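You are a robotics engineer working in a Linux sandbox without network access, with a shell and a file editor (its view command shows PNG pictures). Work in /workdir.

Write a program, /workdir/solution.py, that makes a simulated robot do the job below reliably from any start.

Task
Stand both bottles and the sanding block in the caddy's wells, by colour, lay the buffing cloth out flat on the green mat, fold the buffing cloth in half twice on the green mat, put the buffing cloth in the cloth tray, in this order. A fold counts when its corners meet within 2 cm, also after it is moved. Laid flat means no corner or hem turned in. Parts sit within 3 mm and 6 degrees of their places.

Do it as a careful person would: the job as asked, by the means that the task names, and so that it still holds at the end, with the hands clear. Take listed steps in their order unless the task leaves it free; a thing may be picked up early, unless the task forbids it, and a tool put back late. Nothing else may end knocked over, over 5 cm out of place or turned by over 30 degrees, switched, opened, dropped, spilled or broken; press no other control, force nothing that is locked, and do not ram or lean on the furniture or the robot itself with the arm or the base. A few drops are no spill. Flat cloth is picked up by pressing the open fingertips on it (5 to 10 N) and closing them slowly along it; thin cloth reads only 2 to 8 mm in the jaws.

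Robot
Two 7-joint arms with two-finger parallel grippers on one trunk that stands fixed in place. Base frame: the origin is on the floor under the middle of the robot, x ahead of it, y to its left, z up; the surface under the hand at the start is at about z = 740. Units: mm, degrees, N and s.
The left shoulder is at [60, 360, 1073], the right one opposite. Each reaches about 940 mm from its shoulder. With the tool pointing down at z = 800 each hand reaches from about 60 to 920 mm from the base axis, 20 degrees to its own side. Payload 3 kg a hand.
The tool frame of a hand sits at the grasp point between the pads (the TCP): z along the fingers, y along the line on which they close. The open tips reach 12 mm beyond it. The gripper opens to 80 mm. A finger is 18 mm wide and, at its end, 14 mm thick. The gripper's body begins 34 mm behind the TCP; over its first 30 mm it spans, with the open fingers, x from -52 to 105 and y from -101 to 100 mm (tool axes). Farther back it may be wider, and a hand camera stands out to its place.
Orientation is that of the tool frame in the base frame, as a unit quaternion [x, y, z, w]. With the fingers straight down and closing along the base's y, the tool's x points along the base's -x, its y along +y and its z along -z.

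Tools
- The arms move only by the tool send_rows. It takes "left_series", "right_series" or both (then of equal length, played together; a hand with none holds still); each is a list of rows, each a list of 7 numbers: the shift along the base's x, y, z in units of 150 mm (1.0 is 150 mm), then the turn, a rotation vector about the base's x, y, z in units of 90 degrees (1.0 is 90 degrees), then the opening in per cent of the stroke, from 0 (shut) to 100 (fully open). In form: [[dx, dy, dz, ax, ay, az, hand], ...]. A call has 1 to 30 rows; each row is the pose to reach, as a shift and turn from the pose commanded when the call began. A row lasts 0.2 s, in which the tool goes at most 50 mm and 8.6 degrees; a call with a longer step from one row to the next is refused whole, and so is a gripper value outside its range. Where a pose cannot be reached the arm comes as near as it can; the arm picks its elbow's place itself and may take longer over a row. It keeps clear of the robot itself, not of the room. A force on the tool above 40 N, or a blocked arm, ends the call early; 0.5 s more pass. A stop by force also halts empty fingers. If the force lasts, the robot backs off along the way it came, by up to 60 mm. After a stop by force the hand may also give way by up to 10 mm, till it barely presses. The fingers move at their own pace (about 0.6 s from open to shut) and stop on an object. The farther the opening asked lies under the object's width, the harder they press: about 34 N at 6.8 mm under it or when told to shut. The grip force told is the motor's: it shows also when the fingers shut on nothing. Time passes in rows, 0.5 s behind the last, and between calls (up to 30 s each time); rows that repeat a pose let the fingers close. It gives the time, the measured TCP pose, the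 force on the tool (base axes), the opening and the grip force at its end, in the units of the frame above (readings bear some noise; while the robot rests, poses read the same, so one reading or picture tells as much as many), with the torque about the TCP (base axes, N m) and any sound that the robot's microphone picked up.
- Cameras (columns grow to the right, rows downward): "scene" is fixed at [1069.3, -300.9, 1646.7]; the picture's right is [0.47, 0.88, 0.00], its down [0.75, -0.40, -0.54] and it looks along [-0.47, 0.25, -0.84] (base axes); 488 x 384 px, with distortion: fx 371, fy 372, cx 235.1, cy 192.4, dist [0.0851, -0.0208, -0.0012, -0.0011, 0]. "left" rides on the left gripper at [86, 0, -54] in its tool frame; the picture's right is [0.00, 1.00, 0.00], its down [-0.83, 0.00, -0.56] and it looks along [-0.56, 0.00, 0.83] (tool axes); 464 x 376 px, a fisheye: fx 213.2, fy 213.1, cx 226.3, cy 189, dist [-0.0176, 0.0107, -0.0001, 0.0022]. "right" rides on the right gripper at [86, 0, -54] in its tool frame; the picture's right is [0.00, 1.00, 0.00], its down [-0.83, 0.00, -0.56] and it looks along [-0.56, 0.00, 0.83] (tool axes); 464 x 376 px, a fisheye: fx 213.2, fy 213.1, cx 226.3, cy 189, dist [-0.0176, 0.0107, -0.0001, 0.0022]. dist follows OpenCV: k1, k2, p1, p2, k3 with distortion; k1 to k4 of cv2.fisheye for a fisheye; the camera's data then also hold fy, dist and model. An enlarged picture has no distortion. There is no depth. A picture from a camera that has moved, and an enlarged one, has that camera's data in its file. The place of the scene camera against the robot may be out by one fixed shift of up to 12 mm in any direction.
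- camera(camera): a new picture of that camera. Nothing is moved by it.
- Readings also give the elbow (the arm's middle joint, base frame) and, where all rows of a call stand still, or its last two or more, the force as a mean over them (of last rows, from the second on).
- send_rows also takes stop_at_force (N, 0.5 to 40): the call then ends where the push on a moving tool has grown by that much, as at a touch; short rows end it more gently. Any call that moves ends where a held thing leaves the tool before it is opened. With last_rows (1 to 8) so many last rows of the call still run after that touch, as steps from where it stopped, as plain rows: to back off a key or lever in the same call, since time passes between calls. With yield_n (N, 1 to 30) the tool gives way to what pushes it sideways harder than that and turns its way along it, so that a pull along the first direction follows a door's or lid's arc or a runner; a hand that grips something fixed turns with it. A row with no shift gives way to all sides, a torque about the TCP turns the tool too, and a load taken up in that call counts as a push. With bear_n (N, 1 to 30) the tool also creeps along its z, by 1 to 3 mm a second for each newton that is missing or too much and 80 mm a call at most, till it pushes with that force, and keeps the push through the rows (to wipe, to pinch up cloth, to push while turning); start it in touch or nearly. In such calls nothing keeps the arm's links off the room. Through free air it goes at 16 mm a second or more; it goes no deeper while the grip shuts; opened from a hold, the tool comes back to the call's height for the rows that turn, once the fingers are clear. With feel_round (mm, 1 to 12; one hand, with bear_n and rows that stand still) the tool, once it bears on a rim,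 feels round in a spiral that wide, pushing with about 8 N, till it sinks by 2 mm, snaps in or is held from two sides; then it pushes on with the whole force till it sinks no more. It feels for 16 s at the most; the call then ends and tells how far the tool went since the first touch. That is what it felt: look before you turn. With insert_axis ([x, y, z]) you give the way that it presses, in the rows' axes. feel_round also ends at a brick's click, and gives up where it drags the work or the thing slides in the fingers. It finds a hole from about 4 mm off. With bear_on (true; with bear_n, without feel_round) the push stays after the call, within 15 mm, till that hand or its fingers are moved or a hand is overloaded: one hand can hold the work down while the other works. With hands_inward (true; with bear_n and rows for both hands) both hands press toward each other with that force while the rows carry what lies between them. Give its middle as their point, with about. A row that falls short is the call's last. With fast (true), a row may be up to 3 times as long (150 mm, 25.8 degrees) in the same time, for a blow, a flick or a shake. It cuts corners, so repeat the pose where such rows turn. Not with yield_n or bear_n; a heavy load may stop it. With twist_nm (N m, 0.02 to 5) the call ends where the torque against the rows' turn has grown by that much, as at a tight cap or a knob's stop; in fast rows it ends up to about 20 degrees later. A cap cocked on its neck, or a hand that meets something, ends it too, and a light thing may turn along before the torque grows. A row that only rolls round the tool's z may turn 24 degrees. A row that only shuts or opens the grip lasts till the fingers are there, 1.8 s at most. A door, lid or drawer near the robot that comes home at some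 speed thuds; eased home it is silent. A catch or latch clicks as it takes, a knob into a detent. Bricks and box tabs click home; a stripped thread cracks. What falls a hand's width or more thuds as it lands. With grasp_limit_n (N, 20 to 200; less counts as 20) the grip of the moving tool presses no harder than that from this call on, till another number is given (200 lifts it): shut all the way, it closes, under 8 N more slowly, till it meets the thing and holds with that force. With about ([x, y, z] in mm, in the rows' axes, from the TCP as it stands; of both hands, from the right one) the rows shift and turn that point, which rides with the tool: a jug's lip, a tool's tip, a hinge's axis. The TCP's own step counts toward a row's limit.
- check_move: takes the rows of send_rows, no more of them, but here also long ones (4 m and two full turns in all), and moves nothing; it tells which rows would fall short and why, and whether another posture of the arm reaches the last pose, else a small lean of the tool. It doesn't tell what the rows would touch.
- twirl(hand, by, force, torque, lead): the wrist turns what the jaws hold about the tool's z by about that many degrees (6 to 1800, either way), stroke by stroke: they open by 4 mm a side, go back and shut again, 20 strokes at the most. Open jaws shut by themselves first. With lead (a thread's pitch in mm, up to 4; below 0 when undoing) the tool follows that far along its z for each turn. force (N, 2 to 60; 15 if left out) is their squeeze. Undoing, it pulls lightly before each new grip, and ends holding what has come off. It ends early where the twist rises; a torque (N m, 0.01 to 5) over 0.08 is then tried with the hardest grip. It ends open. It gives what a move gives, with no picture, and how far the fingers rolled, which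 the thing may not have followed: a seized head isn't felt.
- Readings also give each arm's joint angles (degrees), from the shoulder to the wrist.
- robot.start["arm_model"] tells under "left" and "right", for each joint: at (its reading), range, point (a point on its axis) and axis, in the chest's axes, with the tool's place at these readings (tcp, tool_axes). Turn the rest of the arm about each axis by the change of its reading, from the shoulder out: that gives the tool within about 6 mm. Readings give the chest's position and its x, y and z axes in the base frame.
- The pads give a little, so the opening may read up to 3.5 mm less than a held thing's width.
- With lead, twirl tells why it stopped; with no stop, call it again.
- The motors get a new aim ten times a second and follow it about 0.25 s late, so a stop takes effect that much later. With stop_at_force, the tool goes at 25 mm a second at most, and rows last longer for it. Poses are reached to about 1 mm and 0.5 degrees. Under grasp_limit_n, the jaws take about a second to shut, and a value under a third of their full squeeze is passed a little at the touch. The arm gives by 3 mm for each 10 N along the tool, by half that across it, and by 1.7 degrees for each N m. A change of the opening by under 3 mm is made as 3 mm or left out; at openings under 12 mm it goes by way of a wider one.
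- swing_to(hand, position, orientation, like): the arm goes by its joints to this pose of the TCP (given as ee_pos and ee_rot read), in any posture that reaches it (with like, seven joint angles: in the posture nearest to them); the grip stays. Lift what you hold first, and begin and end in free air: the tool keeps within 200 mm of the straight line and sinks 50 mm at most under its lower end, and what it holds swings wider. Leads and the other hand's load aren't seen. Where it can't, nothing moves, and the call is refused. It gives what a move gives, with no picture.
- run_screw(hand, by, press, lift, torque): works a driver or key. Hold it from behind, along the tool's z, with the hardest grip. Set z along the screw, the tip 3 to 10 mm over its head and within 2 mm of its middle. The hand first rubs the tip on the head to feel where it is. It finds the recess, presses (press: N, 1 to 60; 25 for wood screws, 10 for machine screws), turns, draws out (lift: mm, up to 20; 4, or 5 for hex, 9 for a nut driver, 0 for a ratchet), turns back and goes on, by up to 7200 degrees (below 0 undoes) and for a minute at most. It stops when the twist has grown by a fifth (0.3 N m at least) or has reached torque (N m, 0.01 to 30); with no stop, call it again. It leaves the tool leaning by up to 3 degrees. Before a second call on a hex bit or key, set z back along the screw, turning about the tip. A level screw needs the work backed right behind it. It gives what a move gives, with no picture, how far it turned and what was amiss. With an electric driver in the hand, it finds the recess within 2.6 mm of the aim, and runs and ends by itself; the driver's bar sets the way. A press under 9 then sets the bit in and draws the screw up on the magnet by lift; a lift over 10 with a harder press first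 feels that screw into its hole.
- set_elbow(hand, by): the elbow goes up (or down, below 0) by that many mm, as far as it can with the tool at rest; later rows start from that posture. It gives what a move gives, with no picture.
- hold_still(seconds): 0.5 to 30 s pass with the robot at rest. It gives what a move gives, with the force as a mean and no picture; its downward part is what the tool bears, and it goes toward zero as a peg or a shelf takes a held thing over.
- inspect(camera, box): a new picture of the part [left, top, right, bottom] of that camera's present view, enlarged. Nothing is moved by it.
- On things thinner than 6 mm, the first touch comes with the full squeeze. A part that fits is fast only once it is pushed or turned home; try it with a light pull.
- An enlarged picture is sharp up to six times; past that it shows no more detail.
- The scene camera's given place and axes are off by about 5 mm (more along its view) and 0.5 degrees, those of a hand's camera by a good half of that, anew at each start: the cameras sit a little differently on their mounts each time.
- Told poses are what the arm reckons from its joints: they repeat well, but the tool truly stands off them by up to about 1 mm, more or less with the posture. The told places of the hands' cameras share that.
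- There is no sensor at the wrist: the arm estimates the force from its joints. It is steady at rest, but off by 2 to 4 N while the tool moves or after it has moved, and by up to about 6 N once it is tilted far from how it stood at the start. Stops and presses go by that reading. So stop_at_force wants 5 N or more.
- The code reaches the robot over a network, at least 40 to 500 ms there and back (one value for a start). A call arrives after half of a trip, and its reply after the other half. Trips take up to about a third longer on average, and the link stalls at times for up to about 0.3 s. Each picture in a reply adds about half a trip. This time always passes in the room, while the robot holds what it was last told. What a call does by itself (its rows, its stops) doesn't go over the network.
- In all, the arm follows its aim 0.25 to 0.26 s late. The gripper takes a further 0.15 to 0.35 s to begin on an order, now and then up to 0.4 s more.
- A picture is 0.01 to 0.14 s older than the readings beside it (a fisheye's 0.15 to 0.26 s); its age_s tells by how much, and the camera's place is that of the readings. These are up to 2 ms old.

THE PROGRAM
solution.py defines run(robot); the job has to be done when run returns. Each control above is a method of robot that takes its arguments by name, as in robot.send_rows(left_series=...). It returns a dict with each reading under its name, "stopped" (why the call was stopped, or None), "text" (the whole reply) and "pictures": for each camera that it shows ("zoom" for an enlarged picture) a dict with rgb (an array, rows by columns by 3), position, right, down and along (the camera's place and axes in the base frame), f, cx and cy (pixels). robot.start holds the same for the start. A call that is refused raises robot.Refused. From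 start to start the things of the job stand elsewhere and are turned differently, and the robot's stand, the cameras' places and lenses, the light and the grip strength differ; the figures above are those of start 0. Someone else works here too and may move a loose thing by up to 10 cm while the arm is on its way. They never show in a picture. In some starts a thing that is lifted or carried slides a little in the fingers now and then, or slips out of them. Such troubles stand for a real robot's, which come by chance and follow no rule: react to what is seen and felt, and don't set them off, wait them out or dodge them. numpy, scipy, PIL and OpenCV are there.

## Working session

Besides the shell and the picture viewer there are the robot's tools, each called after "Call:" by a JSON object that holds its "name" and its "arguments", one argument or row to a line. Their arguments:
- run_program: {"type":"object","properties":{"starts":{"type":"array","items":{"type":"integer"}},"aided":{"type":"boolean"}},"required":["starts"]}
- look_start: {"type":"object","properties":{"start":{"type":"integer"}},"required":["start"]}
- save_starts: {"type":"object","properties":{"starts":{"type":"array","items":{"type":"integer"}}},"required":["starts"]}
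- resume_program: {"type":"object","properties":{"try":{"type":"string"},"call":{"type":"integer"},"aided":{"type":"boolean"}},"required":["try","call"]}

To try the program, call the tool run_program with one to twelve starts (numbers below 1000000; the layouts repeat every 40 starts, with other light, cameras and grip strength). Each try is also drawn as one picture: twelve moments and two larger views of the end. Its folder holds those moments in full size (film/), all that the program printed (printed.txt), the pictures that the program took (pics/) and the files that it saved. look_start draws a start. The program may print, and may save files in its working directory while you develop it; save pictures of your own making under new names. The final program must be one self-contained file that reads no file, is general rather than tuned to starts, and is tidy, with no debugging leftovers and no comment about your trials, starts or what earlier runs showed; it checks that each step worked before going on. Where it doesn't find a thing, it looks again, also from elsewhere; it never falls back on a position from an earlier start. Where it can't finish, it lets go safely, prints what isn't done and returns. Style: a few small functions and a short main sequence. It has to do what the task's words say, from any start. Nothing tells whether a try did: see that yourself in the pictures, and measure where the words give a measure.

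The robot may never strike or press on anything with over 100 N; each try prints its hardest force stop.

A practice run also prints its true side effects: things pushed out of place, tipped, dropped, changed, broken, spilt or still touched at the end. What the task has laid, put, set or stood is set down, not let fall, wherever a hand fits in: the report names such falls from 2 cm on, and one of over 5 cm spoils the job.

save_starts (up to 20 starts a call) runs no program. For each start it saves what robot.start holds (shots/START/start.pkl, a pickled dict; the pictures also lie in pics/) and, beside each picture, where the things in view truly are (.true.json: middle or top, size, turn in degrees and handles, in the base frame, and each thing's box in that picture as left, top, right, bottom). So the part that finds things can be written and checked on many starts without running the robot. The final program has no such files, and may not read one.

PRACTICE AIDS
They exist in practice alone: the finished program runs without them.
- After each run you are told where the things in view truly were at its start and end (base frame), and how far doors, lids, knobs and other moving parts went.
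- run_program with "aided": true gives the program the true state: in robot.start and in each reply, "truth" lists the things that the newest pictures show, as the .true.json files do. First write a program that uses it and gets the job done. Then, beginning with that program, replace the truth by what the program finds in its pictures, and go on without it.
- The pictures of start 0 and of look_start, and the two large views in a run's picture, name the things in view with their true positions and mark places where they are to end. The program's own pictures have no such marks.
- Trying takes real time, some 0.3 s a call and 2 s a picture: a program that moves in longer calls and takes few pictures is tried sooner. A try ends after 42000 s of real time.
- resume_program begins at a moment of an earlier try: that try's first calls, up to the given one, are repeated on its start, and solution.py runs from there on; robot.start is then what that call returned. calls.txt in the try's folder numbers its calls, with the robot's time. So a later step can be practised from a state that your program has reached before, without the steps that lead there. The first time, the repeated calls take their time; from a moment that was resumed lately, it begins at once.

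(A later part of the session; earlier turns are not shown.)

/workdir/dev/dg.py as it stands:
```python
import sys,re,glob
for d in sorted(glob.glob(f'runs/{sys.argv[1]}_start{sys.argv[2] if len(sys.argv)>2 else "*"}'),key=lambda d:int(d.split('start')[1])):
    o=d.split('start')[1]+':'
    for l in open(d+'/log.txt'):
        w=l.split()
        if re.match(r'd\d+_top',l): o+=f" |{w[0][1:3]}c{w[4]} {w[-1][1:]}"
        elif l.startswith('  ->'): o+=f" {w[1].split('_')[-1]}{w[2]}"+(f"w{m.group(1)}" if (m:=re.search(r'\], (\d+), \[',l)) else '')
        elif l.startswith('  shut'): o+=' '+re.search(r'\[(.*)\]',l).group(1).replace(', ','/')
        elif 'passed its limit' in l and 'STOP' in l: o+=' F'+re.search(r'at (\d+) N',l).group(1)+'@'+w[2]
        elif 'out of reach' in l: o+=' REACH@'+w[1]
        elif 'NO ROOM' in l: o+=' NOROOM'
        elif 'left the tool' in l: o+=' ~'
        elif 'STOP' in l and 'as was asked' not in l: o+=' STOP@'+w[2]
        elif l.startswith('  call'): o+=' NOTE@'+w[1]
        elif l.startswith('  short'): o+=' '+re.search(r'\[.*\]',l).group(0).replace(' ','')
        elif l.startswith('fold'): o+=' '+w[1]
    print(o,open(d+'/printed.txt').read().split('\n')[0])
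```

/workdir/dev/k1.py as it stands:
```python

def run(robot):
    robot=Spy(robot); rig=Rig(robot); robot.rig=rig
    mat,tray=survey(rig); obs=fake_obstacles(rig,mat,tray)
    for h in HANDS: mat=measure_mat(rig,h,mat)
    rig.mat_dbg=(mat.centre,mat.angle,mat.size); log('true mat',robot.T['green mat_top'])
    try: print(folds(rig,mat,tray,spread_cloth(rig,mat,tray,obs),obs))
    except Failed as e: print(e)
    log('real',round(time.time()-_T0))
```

Call:
{"name": "run_program", "arguments": {
  "starts": [3,4,5,6,8,14,16,17],
  "aided": true
}}

```text
start 3: the program ran to its end; ended at 597 s after 222 calls; force stops 1, the hardest at 56 N; side effects: none; picture: runs/075_start3/film.png
truly, at the start (base frame, mm): polish bottle middle [803.0, -377.0, 790.0], turned 156.0 degrees; sealant bottle middle [525.0, -371.0, 786.0], turned -92.0 degrees; sanding block middle [627.0, -382.0, 763.0], turned -106.0 degrees; buffing cloth middle [662.0, -13.0, 762.0], its own corners [[716.0, -37.0, 743.0], [752.0, 25.0, 758.0], [599.0, -42.0, 743.0], [603.0, -103.0, 747.0]], 23% lying open; green mat top [650.0, -18.0, 742.0], turned 93.0 degrees; cloth tray top [747.0, 351.0, 744.0], turned 92.0 degrees; wiring chart middle [407.0, -824.0, 930.0], turned 93.0 degrees; right lamp cluster middle [559.0, -609.0, 804.0], turned 93.0 degrees; breakout box middle [562.0, -815.0, 786.0], turned 93.0 degrees; cloth tray middle [747.0, 351.0, 752.0], turned 92.0 degrees
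truly, at the end (base frame, mm): polish bottle middle [803.0, -377.0, 790.0], turned 156.0 degrees; sealant bottle middle [525.0, -371.0, 786.0], turned -92.0 degrees; sanding block middle [627.0, -382.0, 763.0], turned -106.0 degrees; buffing cloth middle [758.0, 356.0, 750.0], its own corners [[822.0, 419.0, 752.0], [813.0, 428.0, 752.0], [813.0, 423.0, 754.0], [821.0, 418.0, 745.0]], 25% lying open; green mat top [650.0, -18.0, 742.0], turned 93.0 degrees; cloth tray top [747.0, 351.0, 744.0], turned 92.0 degrees; cloth tray middle [747.0, 351.0, 752.0], turned 92.0 degrees; right lamp cluster middle [559.0, -609.0, 804.0], turned 93.0 degrees
('stowed', [(11, 17), (13, 15)])

start 4: the program ran to its end; ended at 520 s after 184 calls; force stops 0; side effects: none; picture: runs/075_start4/film.png
truly, at the start (base frame, mm): polish bottle middle [500.0, 271.0, 790.0], turned -180.0 degrees; sealant bottle middle [717.0, 332.0, 786.0], turned 171.0 degrees; sanding block middle [834.0, 325.0, 763.0], turned 152.0 degrees; buffing cloth middle [665.0, 28.0, 765.0], its own corners [[630.0, 94.0, 743.0], [582.0, 19.0, 763.0], [744.0, 19.0, 743.0], [751.0, 83.0, 754.0]], 23% lying open; green mat top [695.0, -17.0, 742.0], turned -94.0 degrees; cloth tray top [596.0, -376.0, 744.0], turned -103.0 degrees; polishing caddy middle [645.0, 258.0, 754.0], turned -4.0 degrees; cloth tray middle [596.0, -376.0, 752.0], turned -103.0 degrees; red test lead middle [644.0, 529.0, 742.0]; red plug middle [760.0, 495.0, 746.0], turned -94.0 degrees
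truly, at the end (base frame, mm): polish bottle middle [500.0, 271.0, 790.0], turned -180.0 degrees; sealant bottle middle [717.0, 332.0, 786.0], turned 171.0 degrees; sanding block middle [834.0, 325.0, 763.0], turned 152.0 degrees; buffing cloth middle [682.0, -117.0, 746.0], its own corners [[860.0, -152.0, 747.0], [707.0, 73.0, 755.0], [475.0, -92.0, 746.0], [661.0, -298.0, 765.0]], 90% lying open; green mat top [695.0, -17.0, 742.0], turned -94.0 degrees; cloth tray top [596.0, -376.0, 744.0], turned -103.0 degrees; polishing caddy middle [645.0, 258.0, 754.0], turned -4.0 degrees; cloth tray middle [596.0, -376.0, 752.0], turned -103.0 degrees
the cloth does not lie flat

start 5: the program ran to its end; ended at 603 s after 194 calls; force stops 1, the hardest at 40 N; side effects: none; picture: runs/075_start5/film.png
truly, at the start (base frame, mm): polish bottle middle [763.0, -383.0, 790.0], turned -50.0 degrees; sealant bottle middle [537.0, -292.0, 786.0], turned -34.0 degrees; sanding block middle [659.0, -336.0, 763.0], turned -30.0 degrees; buffing cloth middle [646.0, 117.0, 762.0], its own corners [[696.0, 48.0, 743.0], [738.0, 115.0, 757.0], [568.0, 120.0, 743.0], [608.0, 59.0, 754.0]], 24% lying open; green mat top [686.0, 50.0, 742.0], turned 86.0 degrees; cloth tray top [773.0, 383.0, 744.0], turned 80.0 degrees; right lamp cluster middle [518.0, -525.0, 804.0], turned 86.0 degrees; red plug middle [621.0, -462.0, 746.0], turned 86.0 degrees; cloth tray middle [773.0, 383.0, 752.0], turned 80.0 degrees; polishing caddy middle [736.0, -225.0, 754.0], turned 176.0 degrees; red plug middle [617.0, -512.0, 746.0], turned 86.0 degrees
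truly, at the end (base frame, mm): polish bottle middle [763.0, -383.0, 790.0], turned -50.0 degrees; sealant bottle middle [537.0, -292.0, 786.0], turned -34.0 degrees; sanding block middle [659.0, -336.0, 763.0], turned -30.0 degrees; buffing cloth middle [674.0, 56.0, 747.0], its own corners [[615.0, 222.0, 765.0], [509.0, 29.0, 743.0], [734.0, -123.0, 743.0], [846.0, 99.0, 743.0]], 87% lying open; green mat top [686.0, 50.0, 742.0], turned 86.0 degrees; cloth tray top [773.0, 383.0, 744.0], turned 80.0 degrees; cloth tray middle [773.0, 383.0, 752.0], turned 80.0 degrees; polishing caddy middle [736.0, -225.0, 754.0], turned 176.0 degrees
the cloth does not lie flat

start 6: the program ran to its end; ended at 543 s after 182 calls; force stops 1, the hardest at 47 N; side effects: none; picture: runs/075_start6/film.png
truly, at the start (base frame, mm): polish bottle middle [523.0, 111.0, 790.0], turned 143.0 degrees; sealant bottle middle [874.0, 12.0, 786.0], turned 113.0 degrees; sanding block middle [604.0, 213.0, 763.0], turned -174.0 degrees; buffing cloth middle [796.0, -281.0, 759.0], its own corners [[747.0, -244.0, 743.0], [695.0, -300.0, 768.0], [840.0, -295.0, 743.0], [838.0, -186.0, 743.0]], 27% lying open; green mat top [748.0, -235.0, 742.0], turned -104.0 degrees; cloth tray top [692.0, -598.0, 744.0], turned -119.0 degrees; polishing caddy middle [744.0, 44.0, 754.0], turned -14.0 degrees; red test lead middle [787.0, 311.0, 742.0]; red plug middle [897.0, 259.0, 746.0], turned -104.0 degrees
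truly, at the end (base frame, mm): polish bottle middle [523.0, 111.0, 790.0], turned 143.0 degrees; sealant bottle middle [874.0, 12.0, 786.0], turned 113.0 degrees; sanding block middle [604.0, 213.0, 763.0], turned -174.0 degrees; buffing cloth middle [715.0, -189.0, 752.0], its own corners [[701.0, -43.0, 758.0], [870.0, -149.0, 743.0], [713.0, -199.0, 746.0], [549.0, -277.0, 744.0]], 64% lying open; green mat top [748.0, -235.0, 742.0], turned -104.0 degrees; cloth tray top [692.0, -598.0, 744.0], turned -119.0 degrees; cloth tray middle [692.0, -598.0, 752.0], turned -119.0 degrees; polishing caddy middle [744.0, 44.0, 754.0], turned -14.0 degrees
the cloth does not lie flat

start 8: the program ran to its end; ended at 580 s after 206 calls; force stops 0; side effects: none; picture: runs/075_start8/film.png
truly, at the start (base frame, mm): polish bottle middle [382.0, 305.0, 790.0], turned 10.0 degrees; sealant bottle middle [747.0, 486.0, 786.0], turned 31.0 degrees; sanding block middle [571.0, 453.0, 763.0], turned -23.0 degrees; buffing cloth middle [795.0, 211.0, 761.0], its own corners [[737.0, 230.0, 743.0], [708.0, 159.0, 754.0], [852.0, 227.0, 746.0], [837.0, 322.0, 754.0]], 24% lying open; green mat top [728.0, 127.0, 742.0], turned -80.0 degrees; cloth tray top [667.0, -244.0, 744.0], turned -74.0 degrees; polishing caddy middle [614.0, 381.0, 754.0], turned 10.0 degrees; red test lead middle [548.0, 644.0, 742.0]; red plug middle [670.0, 639.0, 746.0], turned -80.0 degrees
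truly, at the end (base frame, mm): polish bottle middle [382.0, 305.0, 790.0], turned 10.0 degrees; sealant bottle middle [747.0, 486.0, 786.0], turned 31.0 degrees; sanding block middle [571.0, 453.0, 763.0], turned -23.0 degrees; buffing cloth middle [760.0, 174.0, 754.0], its own corners [[766.0, 238.0, 743.0], [643.0, 71.0, 759.0], [669.0, 73.0, 754.0], [798.0, 232.0, 761.0]], 36% lying open; green mat top [728.0, 127.0, 742.0], turned -80.0 degrees; cloth tray top [667.0, -244.0, 744.0], turned -74.0 degrees; polishing caddy middle [614.0, 381.0, 754.0], turned 10.0 degrees; red plug middle [670.0, 639.0, 746.0], turned -80.0 degrees
the cloth does not lie flat

start 14: the program ran to its end; ended at 532 s after 183 calls; force stops 0; side effects: none; picture: runs/075_start14/film.png
truly, at the start (base frame, mm): polish bottle middle [871.0, -199.0, 790.0], turned -47.0 degrees; sealant bottle middle [648.0, -206.0, 786.0], turned 137.0 degrees; sanding block middle [717.0, -303.0, 763.0], turned -109.0 degrees; buffing cloth middle [632.0, 199.0, 761.0], its own corners [[674.0, 166.0, 743.0], [711.0, 243.0, 762.0], [582.0, 173.0, 743.0], [610.0, 106.0, 743.0]], 22% lying open; green mat top [709.0, 166.0, 742.0], turned 81.0 degrees; cloth tray top [820.0, 501.0, 744.0], turned 94.0 degrees; red plug middle [605.0, -339.0, 746.0], turned 81.0 degrees; right lamp cluster middle [498.0, -394.0, 804.0], turned 81.0 degrees; red plug middle [598.0, -388.0, 746.0], turned 81.0 degrees; red test lead middle [719.0, -382.0, 742.0]; polishing caddy middle [738.0, -111.0, 754.0], turned 171.0 degrees; blue plug middle [590.0, -438.0, 746.0], turned 81.0 degrees; blue test lead middle [704.0, -481.0, 742.0]; blue plug middle [583.0, -487.0, 746.0],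 turned 81.0 degrees; green plug middle [575.0, -537.0, 746.0], turned 81.0 degrees; breakout box middle [458.0, -595.0, 786.0], turned 81.0 degrees
truly, at the end (base frame, mm): polish bottle middle [871.0, -199.0, 790.0], turned -47.0 degrees; sealant bottle middle [648.0, -206.0, 786.0], turned 137.0 degrees; sanding block middle [717.0, -303.0, 763.0], turned -109.0 degrees; buffing cloth middle [721.0, 158.0, 759.0], its own corners [[643.0, 150.0, 747.0], [856.0, 286.0, 743.0], [677.0, 128.0, 748.0], [625.0, 37.0, 764.0]], 42% lying open; green mat top [709.0, 166.0, 742.0], turned 81.0 degrees; cloth tray top [820.0, 501.0, 744.0], turned 94.0 degrees; cloth tray middle [820.0, 501.0, 752.0], turned 94.0 degrees; wiring chart middle [305.0, -573.0, 930.0], turned 81.0 degrees; right lamp cluster middle [498.0, -394.0, 804.0], turned 81.0 degrees; polishing caddy middle [738.0, -111.0, 754.0], turned 171.0 degrees; breakout box middle [458.0, -595.0, 786.0], turned 81.0 degrees
the cloth does not lie flat

start 16: the program ran to its end; ended at 481 s after 158 calls; force stops 0; side effects: none; picture: runs/075_start16/film.png
truly, at the start (base frame, mm): polish bottle middle [577.0, 442.0, 790.0], turned 43.0 degrees; sealant bottle middle [776.0, 553.0, 786.0], turned -138.0 degrees; sanding block middle [706.0, 540.0, 763.0], turned -161.0 degrees; buffing cloth middle [726.0, 51.0, 761.0], its own corners [[687.0, 90.0, 743.0], [637.0, 21.0, 757.0], [748.0, 90.0, 748.0], [761.0, 142.0, 745.0]], 20% lying open; green mat top [739.0, 107.0, 742.0], turned -79.0 degrees; cloth tray top [715.0, -262.0, 744.0], turned -65.0 degrees; blue test lead middle [530.0, 719.0, 742.0]; red test lead middle [549.0, 621.0, 742.0]
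truly, at the end (base frame, mm): polish bottle middle [577.0, 442.0, 790.0], turned 43.0 degrees; sealant bottle middle [776.0, 553.0, 786.0], turned -138.0 degrees; sanding block middle [706.0, 540.0, 763.0], turned -161.0 degrees; buffing cloth middle [676.0, 88.0, 748.0], its own corners [[621.0, 25.0, 745.0], [629.0, 17.0, 773.0], [607.0, 25.0, 743.0], [588.0, 46.0, 744.0]], 28% lying open; green mat top [739.0, 107.0, 742.0], turned -79.0 degrees; cloth tray top [715.0, -262.0, 744.0], turned -65.0 degrees; polishing caddy middle [620.0, 359.0, 754.0], turned 11.0 degrees; cloth tray middle [715.0, -262.0, 752.0], turned -65.0 degrees
('not stowed', [(45, 51), (50, 58)])

start 17: the program ran to its end; ended at 522 s after 188 calls; force stops 1, the hardest at 67 N; side effects: none; picture: runs/075_start17/film.png
truly, at the start (base frame, mm): polish bottle middle [415.0, 230.0, 790.0], turned 165.0 degrees; sealant bottle middle [756.0, 223.0, 786.0], turned -2.0 degrees; sanding block middle [703.0, 303.0, 763.0], turned -20.0 degrees; buffing cloth middle [708.0, -158.0, 763.0], its own corners [[641.0, -127.0, 743.0], [624.0, -213.0, 756.0], [750.0, -129.0, 743.0], [723.0, -56.0, 744.0]], 23% lying open; green mat top [688.0, -132.0, 742.0], turned -95.0 degrees; cloth tray top [635.0, -473.0, 744.0], turned -107.0 degrees; cloth tray middle [635.0, -473.0, 752.0], turned -107.0 degrees; polishing caddy middle [640.0, 143.0, 754.0], turned -5.0 degrees; red test lead middle [641.0, 414.0, 742.0]; red plug middle [757.0, 379.0, 746.0], turned -95.0 degrees; red plug middle [761.0, 429.0, 746.0], turned -95.0 degrees; blue test lead middle [648.0, 513.0, 742.0]; right lamp cluster middle [860.0, 441.0, 804.0], turned -95.0 degrees
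truly, at the end (base frame, mm): polish bottle middle [415.0, 230.0, 790.0], turned 165.0 degrees; sealant bottle middle [756.0, 223.0, 786.0], turned -2.0 degrees; sanding block middle [703.0, 303.0, 763.0], turned -20.0 degrees; buffing cloth middle [685.0, -135.0, 756.0], its own corners [[820.0, -283.0, 743.0], [648.0, -136.0, 743.0], [531.0, -42.0, 774.0], [666.0, -123.0, 753.0]], 38% lying open; green mat top [688.0, -132.0, 742.0], turned -95.0 degrees; cloth tray top [635.0, -473.0, 744.0], turned -107.0 degrees; cloth tray middle [635.0, -473.0, 752.0], turned -107.0 degrees
the cloth does not lie flat
```

```bash
cd /workdir && python3 dev/dg.py 075
```

```text
3: |01c21 .23 tip358 3.0 |02c37 .46 hem484w87 REACH@40 |03c43 .46 tip293 3.0 |04c59 .48 hem366w113 2.9/2.7 |05c77 .67 hem210w162 2.9/2.9 |06c96 .82 hem242w249 F56@104 2.3/3.0 |07c114 .97 once 2.7/10.6 |08c132 .52 [(18,6),(-2,3)][8,0,10,9] |09c148 .51 [(4,1),(-2,2)][7,6,0,0] |10c164 .51 [(4,1),(-2,2)][7,6,0,0] |11c180 .51 again 5.5/8.0 |15c204 .27 4.4 |17c222 .25 ('stowed', [(11, 17), (13, 15)])
4: |01c21 .23 tip354 2.2 |02c35 .4 tip246 3.0 |03c47 .48 hem282w147 REACH@52 3.7/3.0 |04c64 .39 hem253w251 2.6/9.2 |05c81 .85 hem194w258 3.3/2.2 |06c98 .88 hem282w151 2.6/2.6 |07c116 .78 tip275 3.0 |08c128 .44 hem194w196 3.0/2.6 |09c146 .84 hem539w177 REACH@149 |10c152 .84 hem538w177 REACH@155 |11c158 .84 tip254 3.3 |12c170 .42 hem165w216 3.3/3.3 the cloth does not lie flat
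5: |01c24 .24 tip369 4.3 |02c36 .33 tip320 4.6 |03c50 .41 tip283 2.4 |04c62 .37 hem370w93 ~ 2.7/2.7 |05c80 .52 tip318 3.8 |06c92 .35 hem368w112 ~ 2.7/4.1 |07c110 .65 tip275 F40@115 2.7 |08c122 .36 tip307 ~ 4.3 |09c134 .39 tip331 4.1 |10c146 .36 hem367w98 ~ 1.9/2.4 |11c162 .43 hem449w127 8.1/3.0 |12c180 .75 hem272w205 3.0/1.9 the cloth does not lie flat
6: |01c21 .27 tip370 4.3 |02c33 .42 tip278 1.7 |03c45 .47 hem439w88 2.4/2.6 |04c64 .71 tip325 0.0 |05c74 .71 tip338 2.9 |06c87 .33 tip280 2.6 |07c99 .29 tip322 1.9 |08c111 .46 hem363w75 2.9/3.1 |09c130 .68 tip355 F47@135 3.4 |10c143 .52 tip277 3.6 |11c155 .47 tip291 3.6 |12c168 .5 hem347w92 2.4/1.9 the cloth does not lie flat
8: |01c23 .24 tip336 2.0 |02c35 .52 hem426w91 REACH@39 2.3/2.2 STOP@45 REACH@45 REACH@47 REACH@49 REACH@50 REACH@52 |03c54 .49 tip282 2.6 |04c67 .58 tip262 3.0 |05c79 .34 tip288 2.5 |06c91 .46 tip283 2.9 |07c103 .41 hem368w127 2.7/1.8 |08c121 .64 hem360w242 2.3/2.5 |09c138 .94 hem205w193 2.1/2.3 |10c158 .94 hem381w137 3.2/2.7 |11c178 .81 hem446w158 3.6/2.7 |12c196 .79 tip324 ~ 3.6 the cloth does not lie flat
14: |01c22 .22 tip374 ~ 3.9 |02c34 .3 hem406w101 2.5/7.3 STOP@45 NOTE@45 NOTE@46 |03c53 .56 tip307 3.4 |04c65 .59 tip252 2.8 |05c77 .34 tip280 3.4 |06c89 .43 tip271 1.7 |07c102 .46 tip298 3.4 |08c114 .49 tip273 ~ 2.8 |09c127 .61 hem319w125 2.8/2.5 |10c144 .75 hem391w119 2.5/2.8 |11c161 .8 tip383 2.5 |12c173 .52 tip309 3.1 the cloth does not lie flat
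16: |01c24 .2 tip362 4.3 |02c36 .39 tip302 3.8 |03c48 .5 hem263w83 2.7/3.0 |04c67 .59 hem219w245 10.3/3.0 |05c84 .98 once 2.4/3.0 |06c102 .51 [(2,-13),(15,-15)][6,14,0,0] |07c117 .5 [(-1,-10),(1,-9)][6,13,0,0] again 4.1/3.5 |11c143 .28 3.8 |13c158 .28 ('not stowed', [(45, 51), (50, 58)])
17: |01c21 .23 tip358 3.5 |02c33 .38 tip286 3.5 |03c46 .43 tip279 ~ 2.9 |04c58 .43 tip261 6.9 |05c70 .35 hem287w176 3.2/2.2 |06c86 .77 hem302w194 F67@95 2.4/2.9 |07c108 .92 hem340w209 3.5/2.6 |08c127 .88 hem430w249 REACH@130 |09c135 .88 tip263 2.9 |10c147 .26 tip244 ~ 2.6 |11c159 .39 hem318w80 3.0/3.2 |12c178 .49 tip276 3.7 the cloth does not lie flat
```

```bash
cd /workdir && wc -l src/*.py dev/q.py dev/k1.py dev/dbg.py && cat src/a_core.py src/b_see.py
```

```text
  287 src/a_core.py
  186 src/b_see.py
  212 src/c1_partsee.py
  204 src/c2_parts.py
  152 src/d_clothsee.py
  134 src/e_hold.py
  132 src/f_spread.py
  187 src/g_fold.py
   29 dev/q.py
    9 dev/k1.py
   71 dev/dbg.py
 1603 total
import itertools
from functools import partial

import cv2
import numpy as np
from scipy import ndimage, optimize
from scipy.spatial.transform import Rotation as Rot

HANDS = ('left', 'right')
SIDE = {'left': 1, 'right': -1}
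OTHER = {'left': 'right', 'right': 'left'}
SHOULDER = {h: np.array([60.0, 360.0 * SIDE[h], 1073.0]) for h in HANDS}
UPPER_ARM, FOREARM = 327.0, 393.0
ARM_SPAN = 703.0        # shoulder to wrist, a little short of the stretched arm
TIP = 12.0              # fingertips beyond the TCP
BENCH = 740.0
MAT, MAT_SIZE = 742.0, (380.0, 400.0)
CLOTH = 300.0           # side of the square cloth
TRAY_SIZE, TRAY_FLOOR, TRAY_RIM = 210.0, 744.0, 765.0
CLEAR = 1190.0          # TCP height above everything on the bench
LENS = np.array([86.0, 0.0, -54.0])     # hand camera in the tool frame
BODY = np.array([[(-36, -101, -110), (36, 101, -34)],       # boxes round the gripper, its camera and the wrist
                 [(-52, -32, -110), (105, 32, -34)], [(-60, -60, -280), (60, 60, -110)]])


class Failed(Exception):
    """A step could not be done."""


# ---------------------------------------------------------------- geometry

def first(entry):
    return entry[0]


def norm(v):
    return float(np.linalg.norm(v))


def unit(v):
    return np.asarray(v, float) / (norm(v) + 1e-9)


def wrap(angle, period=360):
    return (angle + period / 2) % period - period / 2


def heading(v):
    return float(np.degrees(np.arctan2(v[1], v[0])))


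def way(angle):
    return np.array([np.cos(np.radians(angle)), np.sin(np.radians(angle))])


def left_of(v):
    return np.array([-v[1], v[0]])


class Rect:
    """A rectangle on the bench; its axis u points away from the robot, v to the left."""

    def __init__(self, centre, angle, size):
        quarter = round(angle / 90)
        self.centre, self.angle = np.asarray(centre[:2], float), angle - 90 * quarter
        self.size = np.array(size[::-1] if quarter % 2 else size, float)
        self.axes = np.array([way(self.angle), way(self.angle + 90)])

    def at(self, u, v):
        return self.centre + np.array([u, v]) @ self.axes

    def local(self, xy):
        return (np.asarray(xy) - self.centre) @ self.axes.T

    def inset(self, xy):
        """How far inside the border points lie."""
        return (self.size / 2 - np.abs(self.local(xy))).min(-1)


def pose(xy, z, yaw=0.0, lean=(0, 0), gap=80.0):
    """A hand's pose: place, turn about the vertical, the way the fingers lean (degrees), opening."""
    return np.array([xy[0], xy[1], z, yaw, lean[0], lean[1], gap], float)


def changed(q, xy=None, z=None, yaw=None, lean=None, gap=None):
    q = q.copy()
    for where, value in ((slice(0, 2), xy), (2, z), (3, yaw), (slice(4, 6), lean), (6, gap)):
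        if value is not None:
            q[where] = value
    return q


def tool_rot(q):
    return (Rot.from_rotvec([q[5], -q[4], 0], degrees=True) * Rot.from_euler('z', q[3], degrees=True)
            * Rot.from_quat([0, 1, 0, 0]))


def finger_way(q):
    tilt = np.radians(np.hypot(q[4], q[5]))
    return np.array([*unit(q[4:6]) * np.sin(tilt), -np.cos(tilt)])


def outward(hand, xy):
    return unit(np.asarray(xy[:2]) - SHOULDER[hand][:2])


def nearer_hand(xy):
    return 'left' if xy[1] > 0 else 'right'


def stretch(hand, q):
    """Distance from the shoulder to the wrist that a pose needs."""
    axis = finger_way(q)
    v = q[:3] - 207 * axis - SHOULDER[hand]
    along = v @ axis
    return float(np.hypot(along, norm(v - along * axis) - 88))


def wrist_bend(hand, q):
    """Angle between the forearm and the fingers; near zero the wrist would have to spin round."""
    lean = q[4:6] @ outward(hand, q)
    wrist = [norm(q[:2] - SHOULDER[hand][:2]), q[2] - SHOULDER[hand][2]] + 207 * way(90 + lean) - 88 * way(lean)
    cosine = (norm(wrist) ** 2 + FOREARM ** 2 - UPPER_ARM ** 2) / (2 * norm(wrist) * FOREARM)
    return 78 + heading(wrist) - np.degrees(np.arccos(min(cosine, 1))) - lean


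def body_height(q):
    """How high the lowest point of the hand, fingers apart, is over the bench."""
    return q[2] - BENCH + (BODY * tool_rot(q).as_matrix()[2]).min(1).sum(1).min()


def leaned_out(hand, q, span=ARM_SPAN):
    """The pose with the fingers leaning outward as far as the arm's length calls for, and lifted if it has to be."""
    best = q
    for extra in range(1, 60):
        if stretch(hand, best) <= span:
            break
        trial = changed(q, lean=q[4:6] + extra * outward(hand, q))
        if stretch(hand, trial) > stretch(hand, best):
            break
        best = trial
    return q if best is q else changed(best, z=q[2] + max(0, 8 - body_height(best)))


def easy_yaw(hand, xy):
    """The yaw at which the last joint is in the middle of its range."""
    return heading(outward(hand, xy)) - 45 * SIDE[hand]


def yaw_for(hand, xy, yaw, period=360):
    return easy_yaw(hand, xy) + wrap(yaw - easy_yaw(hand, xy), period)


def clearance(q, points):
    """How near the hand comes to any of the points and, fingers apart, to the bench."""
    local = (points - q[:3]) @ tool_rot(q).as_matrix()
    local[:, 1] = np.abs(local[:, 1])
    pad = q[6] / 2
    boxes = np.array([[(-9, pad, -12), (9, pad + 15, TIP)], [(-12, pad, -34), (12, pad + 28, -12)], *BODY])
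    outside = np.maximum(boxes[:, None, 0] - local, local - boxes[:, None, 1])
    return float(min(body_height(q), (np.linalg.norm(np.maximum(outside, 0), axis=2) + np.minimum(outside.max(2), 0)).min()))


def awkwardness(hand, q, obstacles):
    """A cost that is small for a roomy pose in easy reach, and over 100 for one that cannot be taken."""
    room, far = clearance(q, obstacles), stretch(hand, q)
    twist = abs(q[3] - easy_yaw(hand, q))
    return (max(0, 20 - room) + 30 * max(0, 6 - room) + 0.2 * max(0, far - ARM_SPAN + 25) + 10 * max(0, far - ARM_SPAN)
            + 0.02 * twist + 4 * max(0, twist - 140) + 2 * max(0, 18 - wrist_bend(hand, q)))


# ---------------------------------------------------------------- the arms

def row(position, rotation, q):
    """The row that takes a hand from a position and rotation to a pose."""
    return [*((q[:3] - position) / 150).tolist(), *((tool_rot(q) * rotation.inv()).as_rotvec(degrees=True) / 90).tolist(),
            float(np.clip(q[6] / 0.8, 0, 100))]


class Rig:
    """Moves the hands through absolute poses and keeps the newest readings."""

    def __init__(self, robot):
        self.robot = robot
        self.read = robot.start
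        self.mount = {h: np.zeros(6) for h in HANDS}
        self.obstacles = np.zeros((1, 3))
        self.aim = {h: self.measured(h, min(self.opening(h), 80.0)) for h in HANDS}

    def pos(self, hand):
        return np.array(self.read[hand + '_ee_pos'], float)

    def rot(self, hand):
        return Rot.from_quat(self.read[hand + '_ee_rot'])

    def opening(self, hand):
        return float(self.read[hand + '_opening'])

    def measured(self, hand, gap):
        p, axis = self.pos(hand), self.rot(hand).apply([0, 0, 1])
        q = pose(p, p[2], 0, unit(axis[:2]) * np.degrees(np.arccos(np.clip(-axis[2], -1, 1))), gap)
        roll = (tool_rot(q).inv() * self.rot(hand)).as_rotvec(degrees=True)[2]
        return changed(q, yaw=yaw_for(hand, p, -roll))

    def trace(self, ways, step, span):
        """Poses, one a row, along straight lines through each hand's waypoints."""
        now = {h: self.measured(h, self.aim[h][6]) for h in ways}
        rows = {h: [] for h in ways}
        for i in range(max(len(w) for w in ways.values())):
            goal = {h: w[min(i, len(w) - 1)] for h, w in ways.items()}
            part = np.linspace(0, 1, 41)
            fine = {h: np.array([leaned_out(h, now[h] + (goal[h] - now[h]) * t, span) if t else now[h] for t in part])
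                    for h in ways}
            cost = np.full(40, 1e-4)
            for path in fine.values():
                d = np.diff(path, axis=0)
                turn = np.hypot(d[:, 3], np.hypot(d[:, 4], d[:, 5])) + 0.3 * np.hypot(d[:, 4], d[:, 5])
                cost = np.maximum(cost, np.maximum(np.linalg.norm(d[:, :3], axis=1) / step, turn / 7.8))
            run = np.r_[0, np.cumsum(cost)]
            marks = np.linspace(0, run[-1], int(np.ceil(run[-1])) + 1)[1:]
            for h, path in fine.items():
                rows[h] += list(np.array([np.interp(marks, run, column) for column in path.T]).T)
                now[h] = path[-1]
        return rows

    def move(self, ways, step=45.0, hold=0, exact=False, **options):
        """ways: {hand: [pose, ...]}. Unless exact, far hands lean outward. Returns why it was stopped, or None."""
        rows = {h: r + [r[-1]] * hold for h, r in self.trace(ways, step, np.inf if exact else ARM_SPAN).items()}
        for h in ways:
            least = min(1, clearance(self.measured(h, self.aim[h][6]), self.obstacles) - 1)
            if min(clearance(q, self.obstacles) for q in rows[h]) < least:
                log('  NO ROOM', h, min(rows[h], key=lambda q: clearance(q, self.obstacles)).round().tolist())
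                return 'no room'
        base = {h: (self.pos(h), self.rot(h)) for h in ways}
        self.aim.update({h: w[-1].copy() for h, w in ways.items()})
        for begin in range(0, len(next(iter(rows.values()))), 30):
            series = {}
            for h in ways:
                part, (p, r) = rows[h][begin:begin + 30], base[h]
                series[h + '_series'] = [row(p, r, q) for q in part]
                base[h] = (part[-1][:3], tool_rot(part[-1]))
            self.read = self.robot.send_rows(**series, **options)
            if self.read['stopped'] or any(norm(self.pos(h) - base[h][0]) > 9 for h in ways):
                return self.read['stopped'] or 'out of reach'
        return None

    def rise(self, hand, z):
        return self.move({hand: [changed(self.measured(hand, self.aim[hand][6]), z=z)]}, step=25, exact=True)

    def settle(self, hand, elbow=0):
        """In free air, swings an arm that is wound up or short of its aim into a plain posture,
        with the elbow this far inward."""
        joints, q = self.read[hand + '_joint angles'], leaned_out(hand, self.aim[hand])
        if abs(joints[2] + elbow) > 18 or abs(joints[4]) > 80 or norm(self.pos(hand) - q[:3]) > 9:
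            out = heading(outward(hand, q))
            plain = [elbow - SIDE[hand] * out, joints[1], -elbow, joints[3], 0, 70, float(SIDE[hand] * (q[3] - out))]
            t = self.read['t']  # DBG
            try:
                self.read = self.robot.swing_to(hand=hand, position=q[:3].tolist(),
                                                orientation=tool_rot(q).as_quat().tolist(), like=plain)
            except self.robot.Refused:
                self.aim[hand] = self.measured(hand, q[6])
            log('settle', hand, joints, '->', self.read[hand + '_joint angles'], round(self.read['t'] - t, 1), self.read['stopped'])

    def grip(self, hands, gaps, **options):
        """Takes the fingers through these openings, a row each, with the hands at rest."""
        rows = [[0, 0, 0, 0, 0, 0, float(g / 0.8)] for g in gaps]
        self.read = self.robot.send_rows(**{h + '_series': rows for h in hands}, **options)
        for h in hands:
            self.aim[h][6] = gaps[-1]
        return self.read['stopped']


def parked(hand):
    return pose((440, 420 * SIDE[hand]), CLEAR)


def park(rig, hands=HANDS):
    rig.move({h: [changed(rig.aim[h], z=max(rig.aim[h][2], 950)), parked(h)] for h in hands})
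    for hand in hands:
        rig.settle(hand)


def make_way(rig, hand):
    """Parks the other hand, unless it is parked."""
    if norm(rig.aim[OTHER[hand]][:3] - parked(OTHER[hand])[:3]) > 1:
        park(rig, [OTHER[hand]])


# ---------------------------------------------------------------- cameras

def project(cam, points):
    d = np.atleast_2d(np.asarray(points, float)) - cam['position']
    x, y, z = d @ cam['right'], d @ cam['down'], d @ cam['along']
    k = cam.get('dist')
    if k is not None and cam.get('model') == 'fisheye':
        r = np.hypot(x, y) + 1e-9
        t = np.arctan2(r, z)
        scale = t * np.polyval([k[3], k[2], k[1], k[0], 1], t * t) / r
        a, b = x * scale, y * scale
    else:
        a, b = x / np.maximum(z, 1), y / np.maximum(z, 1)
        if k is not None:
            r2 = np.minimum(a * a + b * b, 2.0)
            scale = np.polyval([k[4], k[1], k[0], 1], r2)
            a, b = (a * scale + 2 * k[2] * a * b + k[3] * (r2 + 2 * a * a),
                    b * scale + k[2] * (r2 + 2 * b * b) + 2 * k[3] * a * b)
    return np.stack([cam['f'] * a + cam['cx'], cam.get('fy', cam['f']) * b + cam['cy']], 1)


def turned(cam, turn, position):
    return dict(cam, position=position, **{a: turn.apply(np.array(cam[a])) for a in ('right', 'down', 'along')})


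def remounted(cam, mount):
    """A hand's camera shifted (mm) and turned (degrees) in the tool's axes."""
    shift, turn = cam['tool'].apply(np.reshape(mount, (2, 3)))
    return turned(cam, Rot.from_rotvec(turn, degrees=True), cam['position'] + shift)


def picture(rig, hand, points=None):
    """A picture of a hand's camera; with points, an enlarged one of the part that holds them."""
    if points is None:
        cam = rig.robot.camera(camera=hand)['pictures'][hand]
    else:
        start = rig.robot.start
        whole = turned(start['pictures'][hand], rig.rot(hand) * Rot.from_quat(start[hand + '_ee_rot']).inv(),
                       rig.pos(hand) + rig.rot(hand).apply(LENS))
        size, uv = np.array(whole['rgb'].shape[1::-1]), project(whole, points)
        low, high = np.clip(uv.min(0), 0, size - 24), np.clip(uv.max(0) + 1, 24, size)
        box = [int(v) for v in (*low, *np.maximum(high, low + 24))]
        cam = rig.robot.inspect(camera=hand, box=box)['pictures']['zoom']
    return remounted(dict(cam, tool=rig.rot(hand)), rig.mount[hand])


def view_pose(target, distance, yaw, lean=(0, 0)):
    """A pose that has the target in the part of the hand camera's picture that the fingers leave free."""
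    q = pose((0, 0), 0, yaw, lean)
    sight = np.array([-np.sin(np.radians(18)), 0, np.cos(np.radians(18))])
    q[:3] = np.asarray(target) - tool_rot(q).apply(LENS + distance * sight)
    return q


def hsv(rgb):
    """Hue in degrees, saturation and value from 0 to 1."""
    return cv2.split(cv2.cvtColor(rgb.astype(np.float32) / 255, cv2.COLOR_RGB2HSV))


class Plan:
    """A picture laid onto a level plane: a square map round a point."""

    def __init__(self, cam, centre, half, z, grain=1.0):
        self.cam, self.grain, self.origin = cam, grain, np.asarray(centre[:2], float) - half
        steps = np.arange(0, 2 * half, grain)
        self.x, self.y = np.meshgrid(self.origin[0] + steps, self.origin[1] + steps)
        self.points = np.stack([self.x.ravel(), self.y.ravel(), np.full(self.x.size, z)], 1)
        uv = project(cam, self.points).astype(np.float32).reshape(*self.x.shape, 2)
        height, width = cam['rgb'].shape[:2]
        self.seen = (uv[..., 0] >= 0) & (uv[..., 0] <= width - 1) & (uv[..., 1] >= 0) & (uv[..., 1] <= height - 1)
        self.rgb = cv2.remap(cam['rgb'], uv, None, cv2.INTER_LINEAR)

    def place(self, pixels):
        return self.origin + np.asarray(pixels, float).reshape(-1, 2) * self.grain

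    def sample(self, image, xy):
        return ndimage.map_coordinates(image, ((np.atleast_2d(xy) - self.origin) / self.grain).T[::-1],
                                       order=1, mode='nearest')


# ---------------------------------------------------------------- finding rigid things

def box_body(length, width, low, high):
    return np.array([[a * length / 2, b * width / 2, z] for a in (-1, 1) for b in (-1, 1) for z in (low, high)])


def round_body(diameter, low, high):
    return np.array([[*way(a) * diameter / 2, z] for a in range(0, 360, 10) for z in (low, high)])


def put(body, place):
    """A body's points at a place: x, y, z and the turn about the vertical."""
    c, s = way(place[3])
    return body @ np.array([[c, s, 0], [-s, c, 0], [0, 0, 1]]) + place[:3]


def colour_mask(rgb, colour):
    hue, sat, val = hsv(cv2.GaussianBlur(rgb, (0, 0), 0.6))
    if colour == 'dark':
        return (val < 0.16) | ((val < 0.68) & (sat < np.maximum(0.2, 0.75 - 1.2 * val)))
    if colour == 'yellow':      # pale in the light, a deep brown in the shade
        return (hue > np.minimum(16 + 28 * val, 33)) & (hue < 70) & (sat > np.clip(1.5 - hue / 50, 0.35, 0.72)) & (val > 0.1)
    middle, spread, least = {'green': (135, 45, 0.25), 'blue': (215, 25, 0.3), 'red': (354, 17, 0.45)}[colour]
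    return (np.abs(wrap(hue - middle)) < spread) & (sat > least) & (val > 0.08)


def find_edges(cam, mask, body, place, reach, count=64):
    """Follows a convex body's silhouette and finds the border of its colour within reach (mm) of it.
    Returns the body's points, and for each the line in the picture that it should fall on, scaled to mm."""
    uv = project(cam, put(body, place))
    hull = cv2.convexHull(uv.astype(np.float32), returnPoints=False)[:, 0]
    hull = np.r_[hull, hull[0]]
    sides = np.diff(uv[hull], axis=0)
    run = np.r_[0, np.cumsum(np.linalg.norm(sides, axis=1))]
    marks = (np.arange(count) + 0.5) * run[-1] / count
    own = np.stack([np.interp(marks, run, c) for c in body[hull].T], 1)
    normal = sides[np.searchsorted(run, marks) - 1][:, ::-1] * [1, -1]
    normal /= np.linalg.norm(normal, axis=1, keepdims=True)
    scale = norm(put(body, place).mean(0) - cam['position']) / cam['f']
    steps = np.arange(-reach / scale - 2, reach / scale + 2, 0.5)
    between = steps[:-1] + 0.25
    start = project(cam, put(own, place))
    lines = (start[:, None] + steps[:, None] * normal[:, None]).astype(np.float32)
    inside = cv2.remap(mask.astype(np.float32), lines, None, cv2.INTER_LINEAR, borderMode=cv2.BORDER_REPLICATE) > 0.5
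    border = inside[:, :-1] & ~inside[:, 1:] & (np.abs(between) <= reach / scale)
    nearest = between[np.where(border, np.abs(between), np.inf).argmin(1)]
    shades = cv2.remap(cam['rgb'].astype(np.float32), lines, None, cv2.INTER_LINEAR)
    weight = ((np.diff(shades, axis=1) ** 2).sum(2) + 1e-6) * (np.abs(between - nearest[:, None]) <= 1.5)
    offset = (normal * start).sum(1) + weight @ between / weight.sum(1)
    found = border.any(1)
    return own[found], scale * normal[found], scale * offset[found]


def fit(views, place, reaches=(12, 6, 3), with_mount=False):
    """Fits bodies that share one place to pictures, if asked together with the camera's mount.
    views: (camera, mask, body). Returns the place, the share of the silhouettes found there, and the mount."""
    views = [(cam, ndimage.binary_fill_holes(mask), body) for cam, mask, body in views]
    trust = np.array([1e-3, 1e-3, 1e-2, 0.5, 0.5, 0.5, 5, 5, 5])[:9 if with_mount else 3]

    def unpack(x):
        cams = [remounted(cam, x[3:]) if with_mount else cam for cam, _, _ in views]
        return np.asarray(place, float) + [x[0], x[1], 0, x[2]], cams

    def misfit(x):
        at, cams = unpack(x)
        return np.concatenate([(project(cam, put(own, at)) * normal).sum(1) - offset
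                               for cam, (own, normal, offset) in zip(cams, edges)])

    x = np.zeros(len(trust))
    for reach in reaches:
        at, cams = unpack(x)
        edges = [find_edges(cam, mask, body, at, reach) for cam, (_, mask, body) in zip(cams, views)]
        x = optimize.least_squares(lambda x: np.r_[trust * x, np.arctan(misfit(x) * 2 / reach) * reach / 2],
                                   x, max_nfev=20).x
    at, cams = unpack(x)
    tolerance = max(1.5, 1.3 * norm(at[:3] - cams[0]['position']) / cams[0]['f'])
    return at, (np.abs(misfit(x)) < tolerance).sum() / (64 * len(views)), x[3:]


def find_sheet(cams, colour, size, z):
    """A rectangular patch of one colour and about this size, from the camera that is nearest to it."""
    found = []
    for cam in cams:
        plan = Plan(cam, (680, 0), 800, z, 2.5)
        mask = ndimage.binary_opening(colour_mask(plan.rgb, colour), iterations=3)
        for contour in cv2.findContours(mask.astype(np.uint8), cv2.RETR_EXTERNAL, cv2.CHAIN_APPROX_SIMPLE)[0]:
            points = plan.place(contour).astype(np.float32)
            centre, sides, angle = cv2.minAreaRect(points)
            if max(abs(s / size - 1) for s in sides) < 0.14 and cv2.contourArea(points) > 0.6 * size ** 2:
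                found.append((norm(centre - cam['position'][:2]), Rect(centre, angle, sides)))
    return min(found, key=lambda f: f[0])[1] if found else None


def survey(rig):
    """Finds the mat and the tray from high above."""
    mat = tray = None
    for x, y in ((520, 330), (610, 240), (450, 390)):
        rig.move({h: [changed(rig.aim[h], z=CLEAR), pose((x, SIDE[h] * y), CLEAR)] for h in HANDS}, hold=1)
        cams = [picture(rig, h) for h in HANDS]
        mat = mat or find_sheet(cams, 'green', 380, MAT)
        tray = tray or find_sheet(cams, 'blue', TRAY_SIZE, TRAY_RIM - 6)
        if mat and tray:
            return mat, tray
    raise Failed('the tray was not found' if mat else 'the mat was not found')
```

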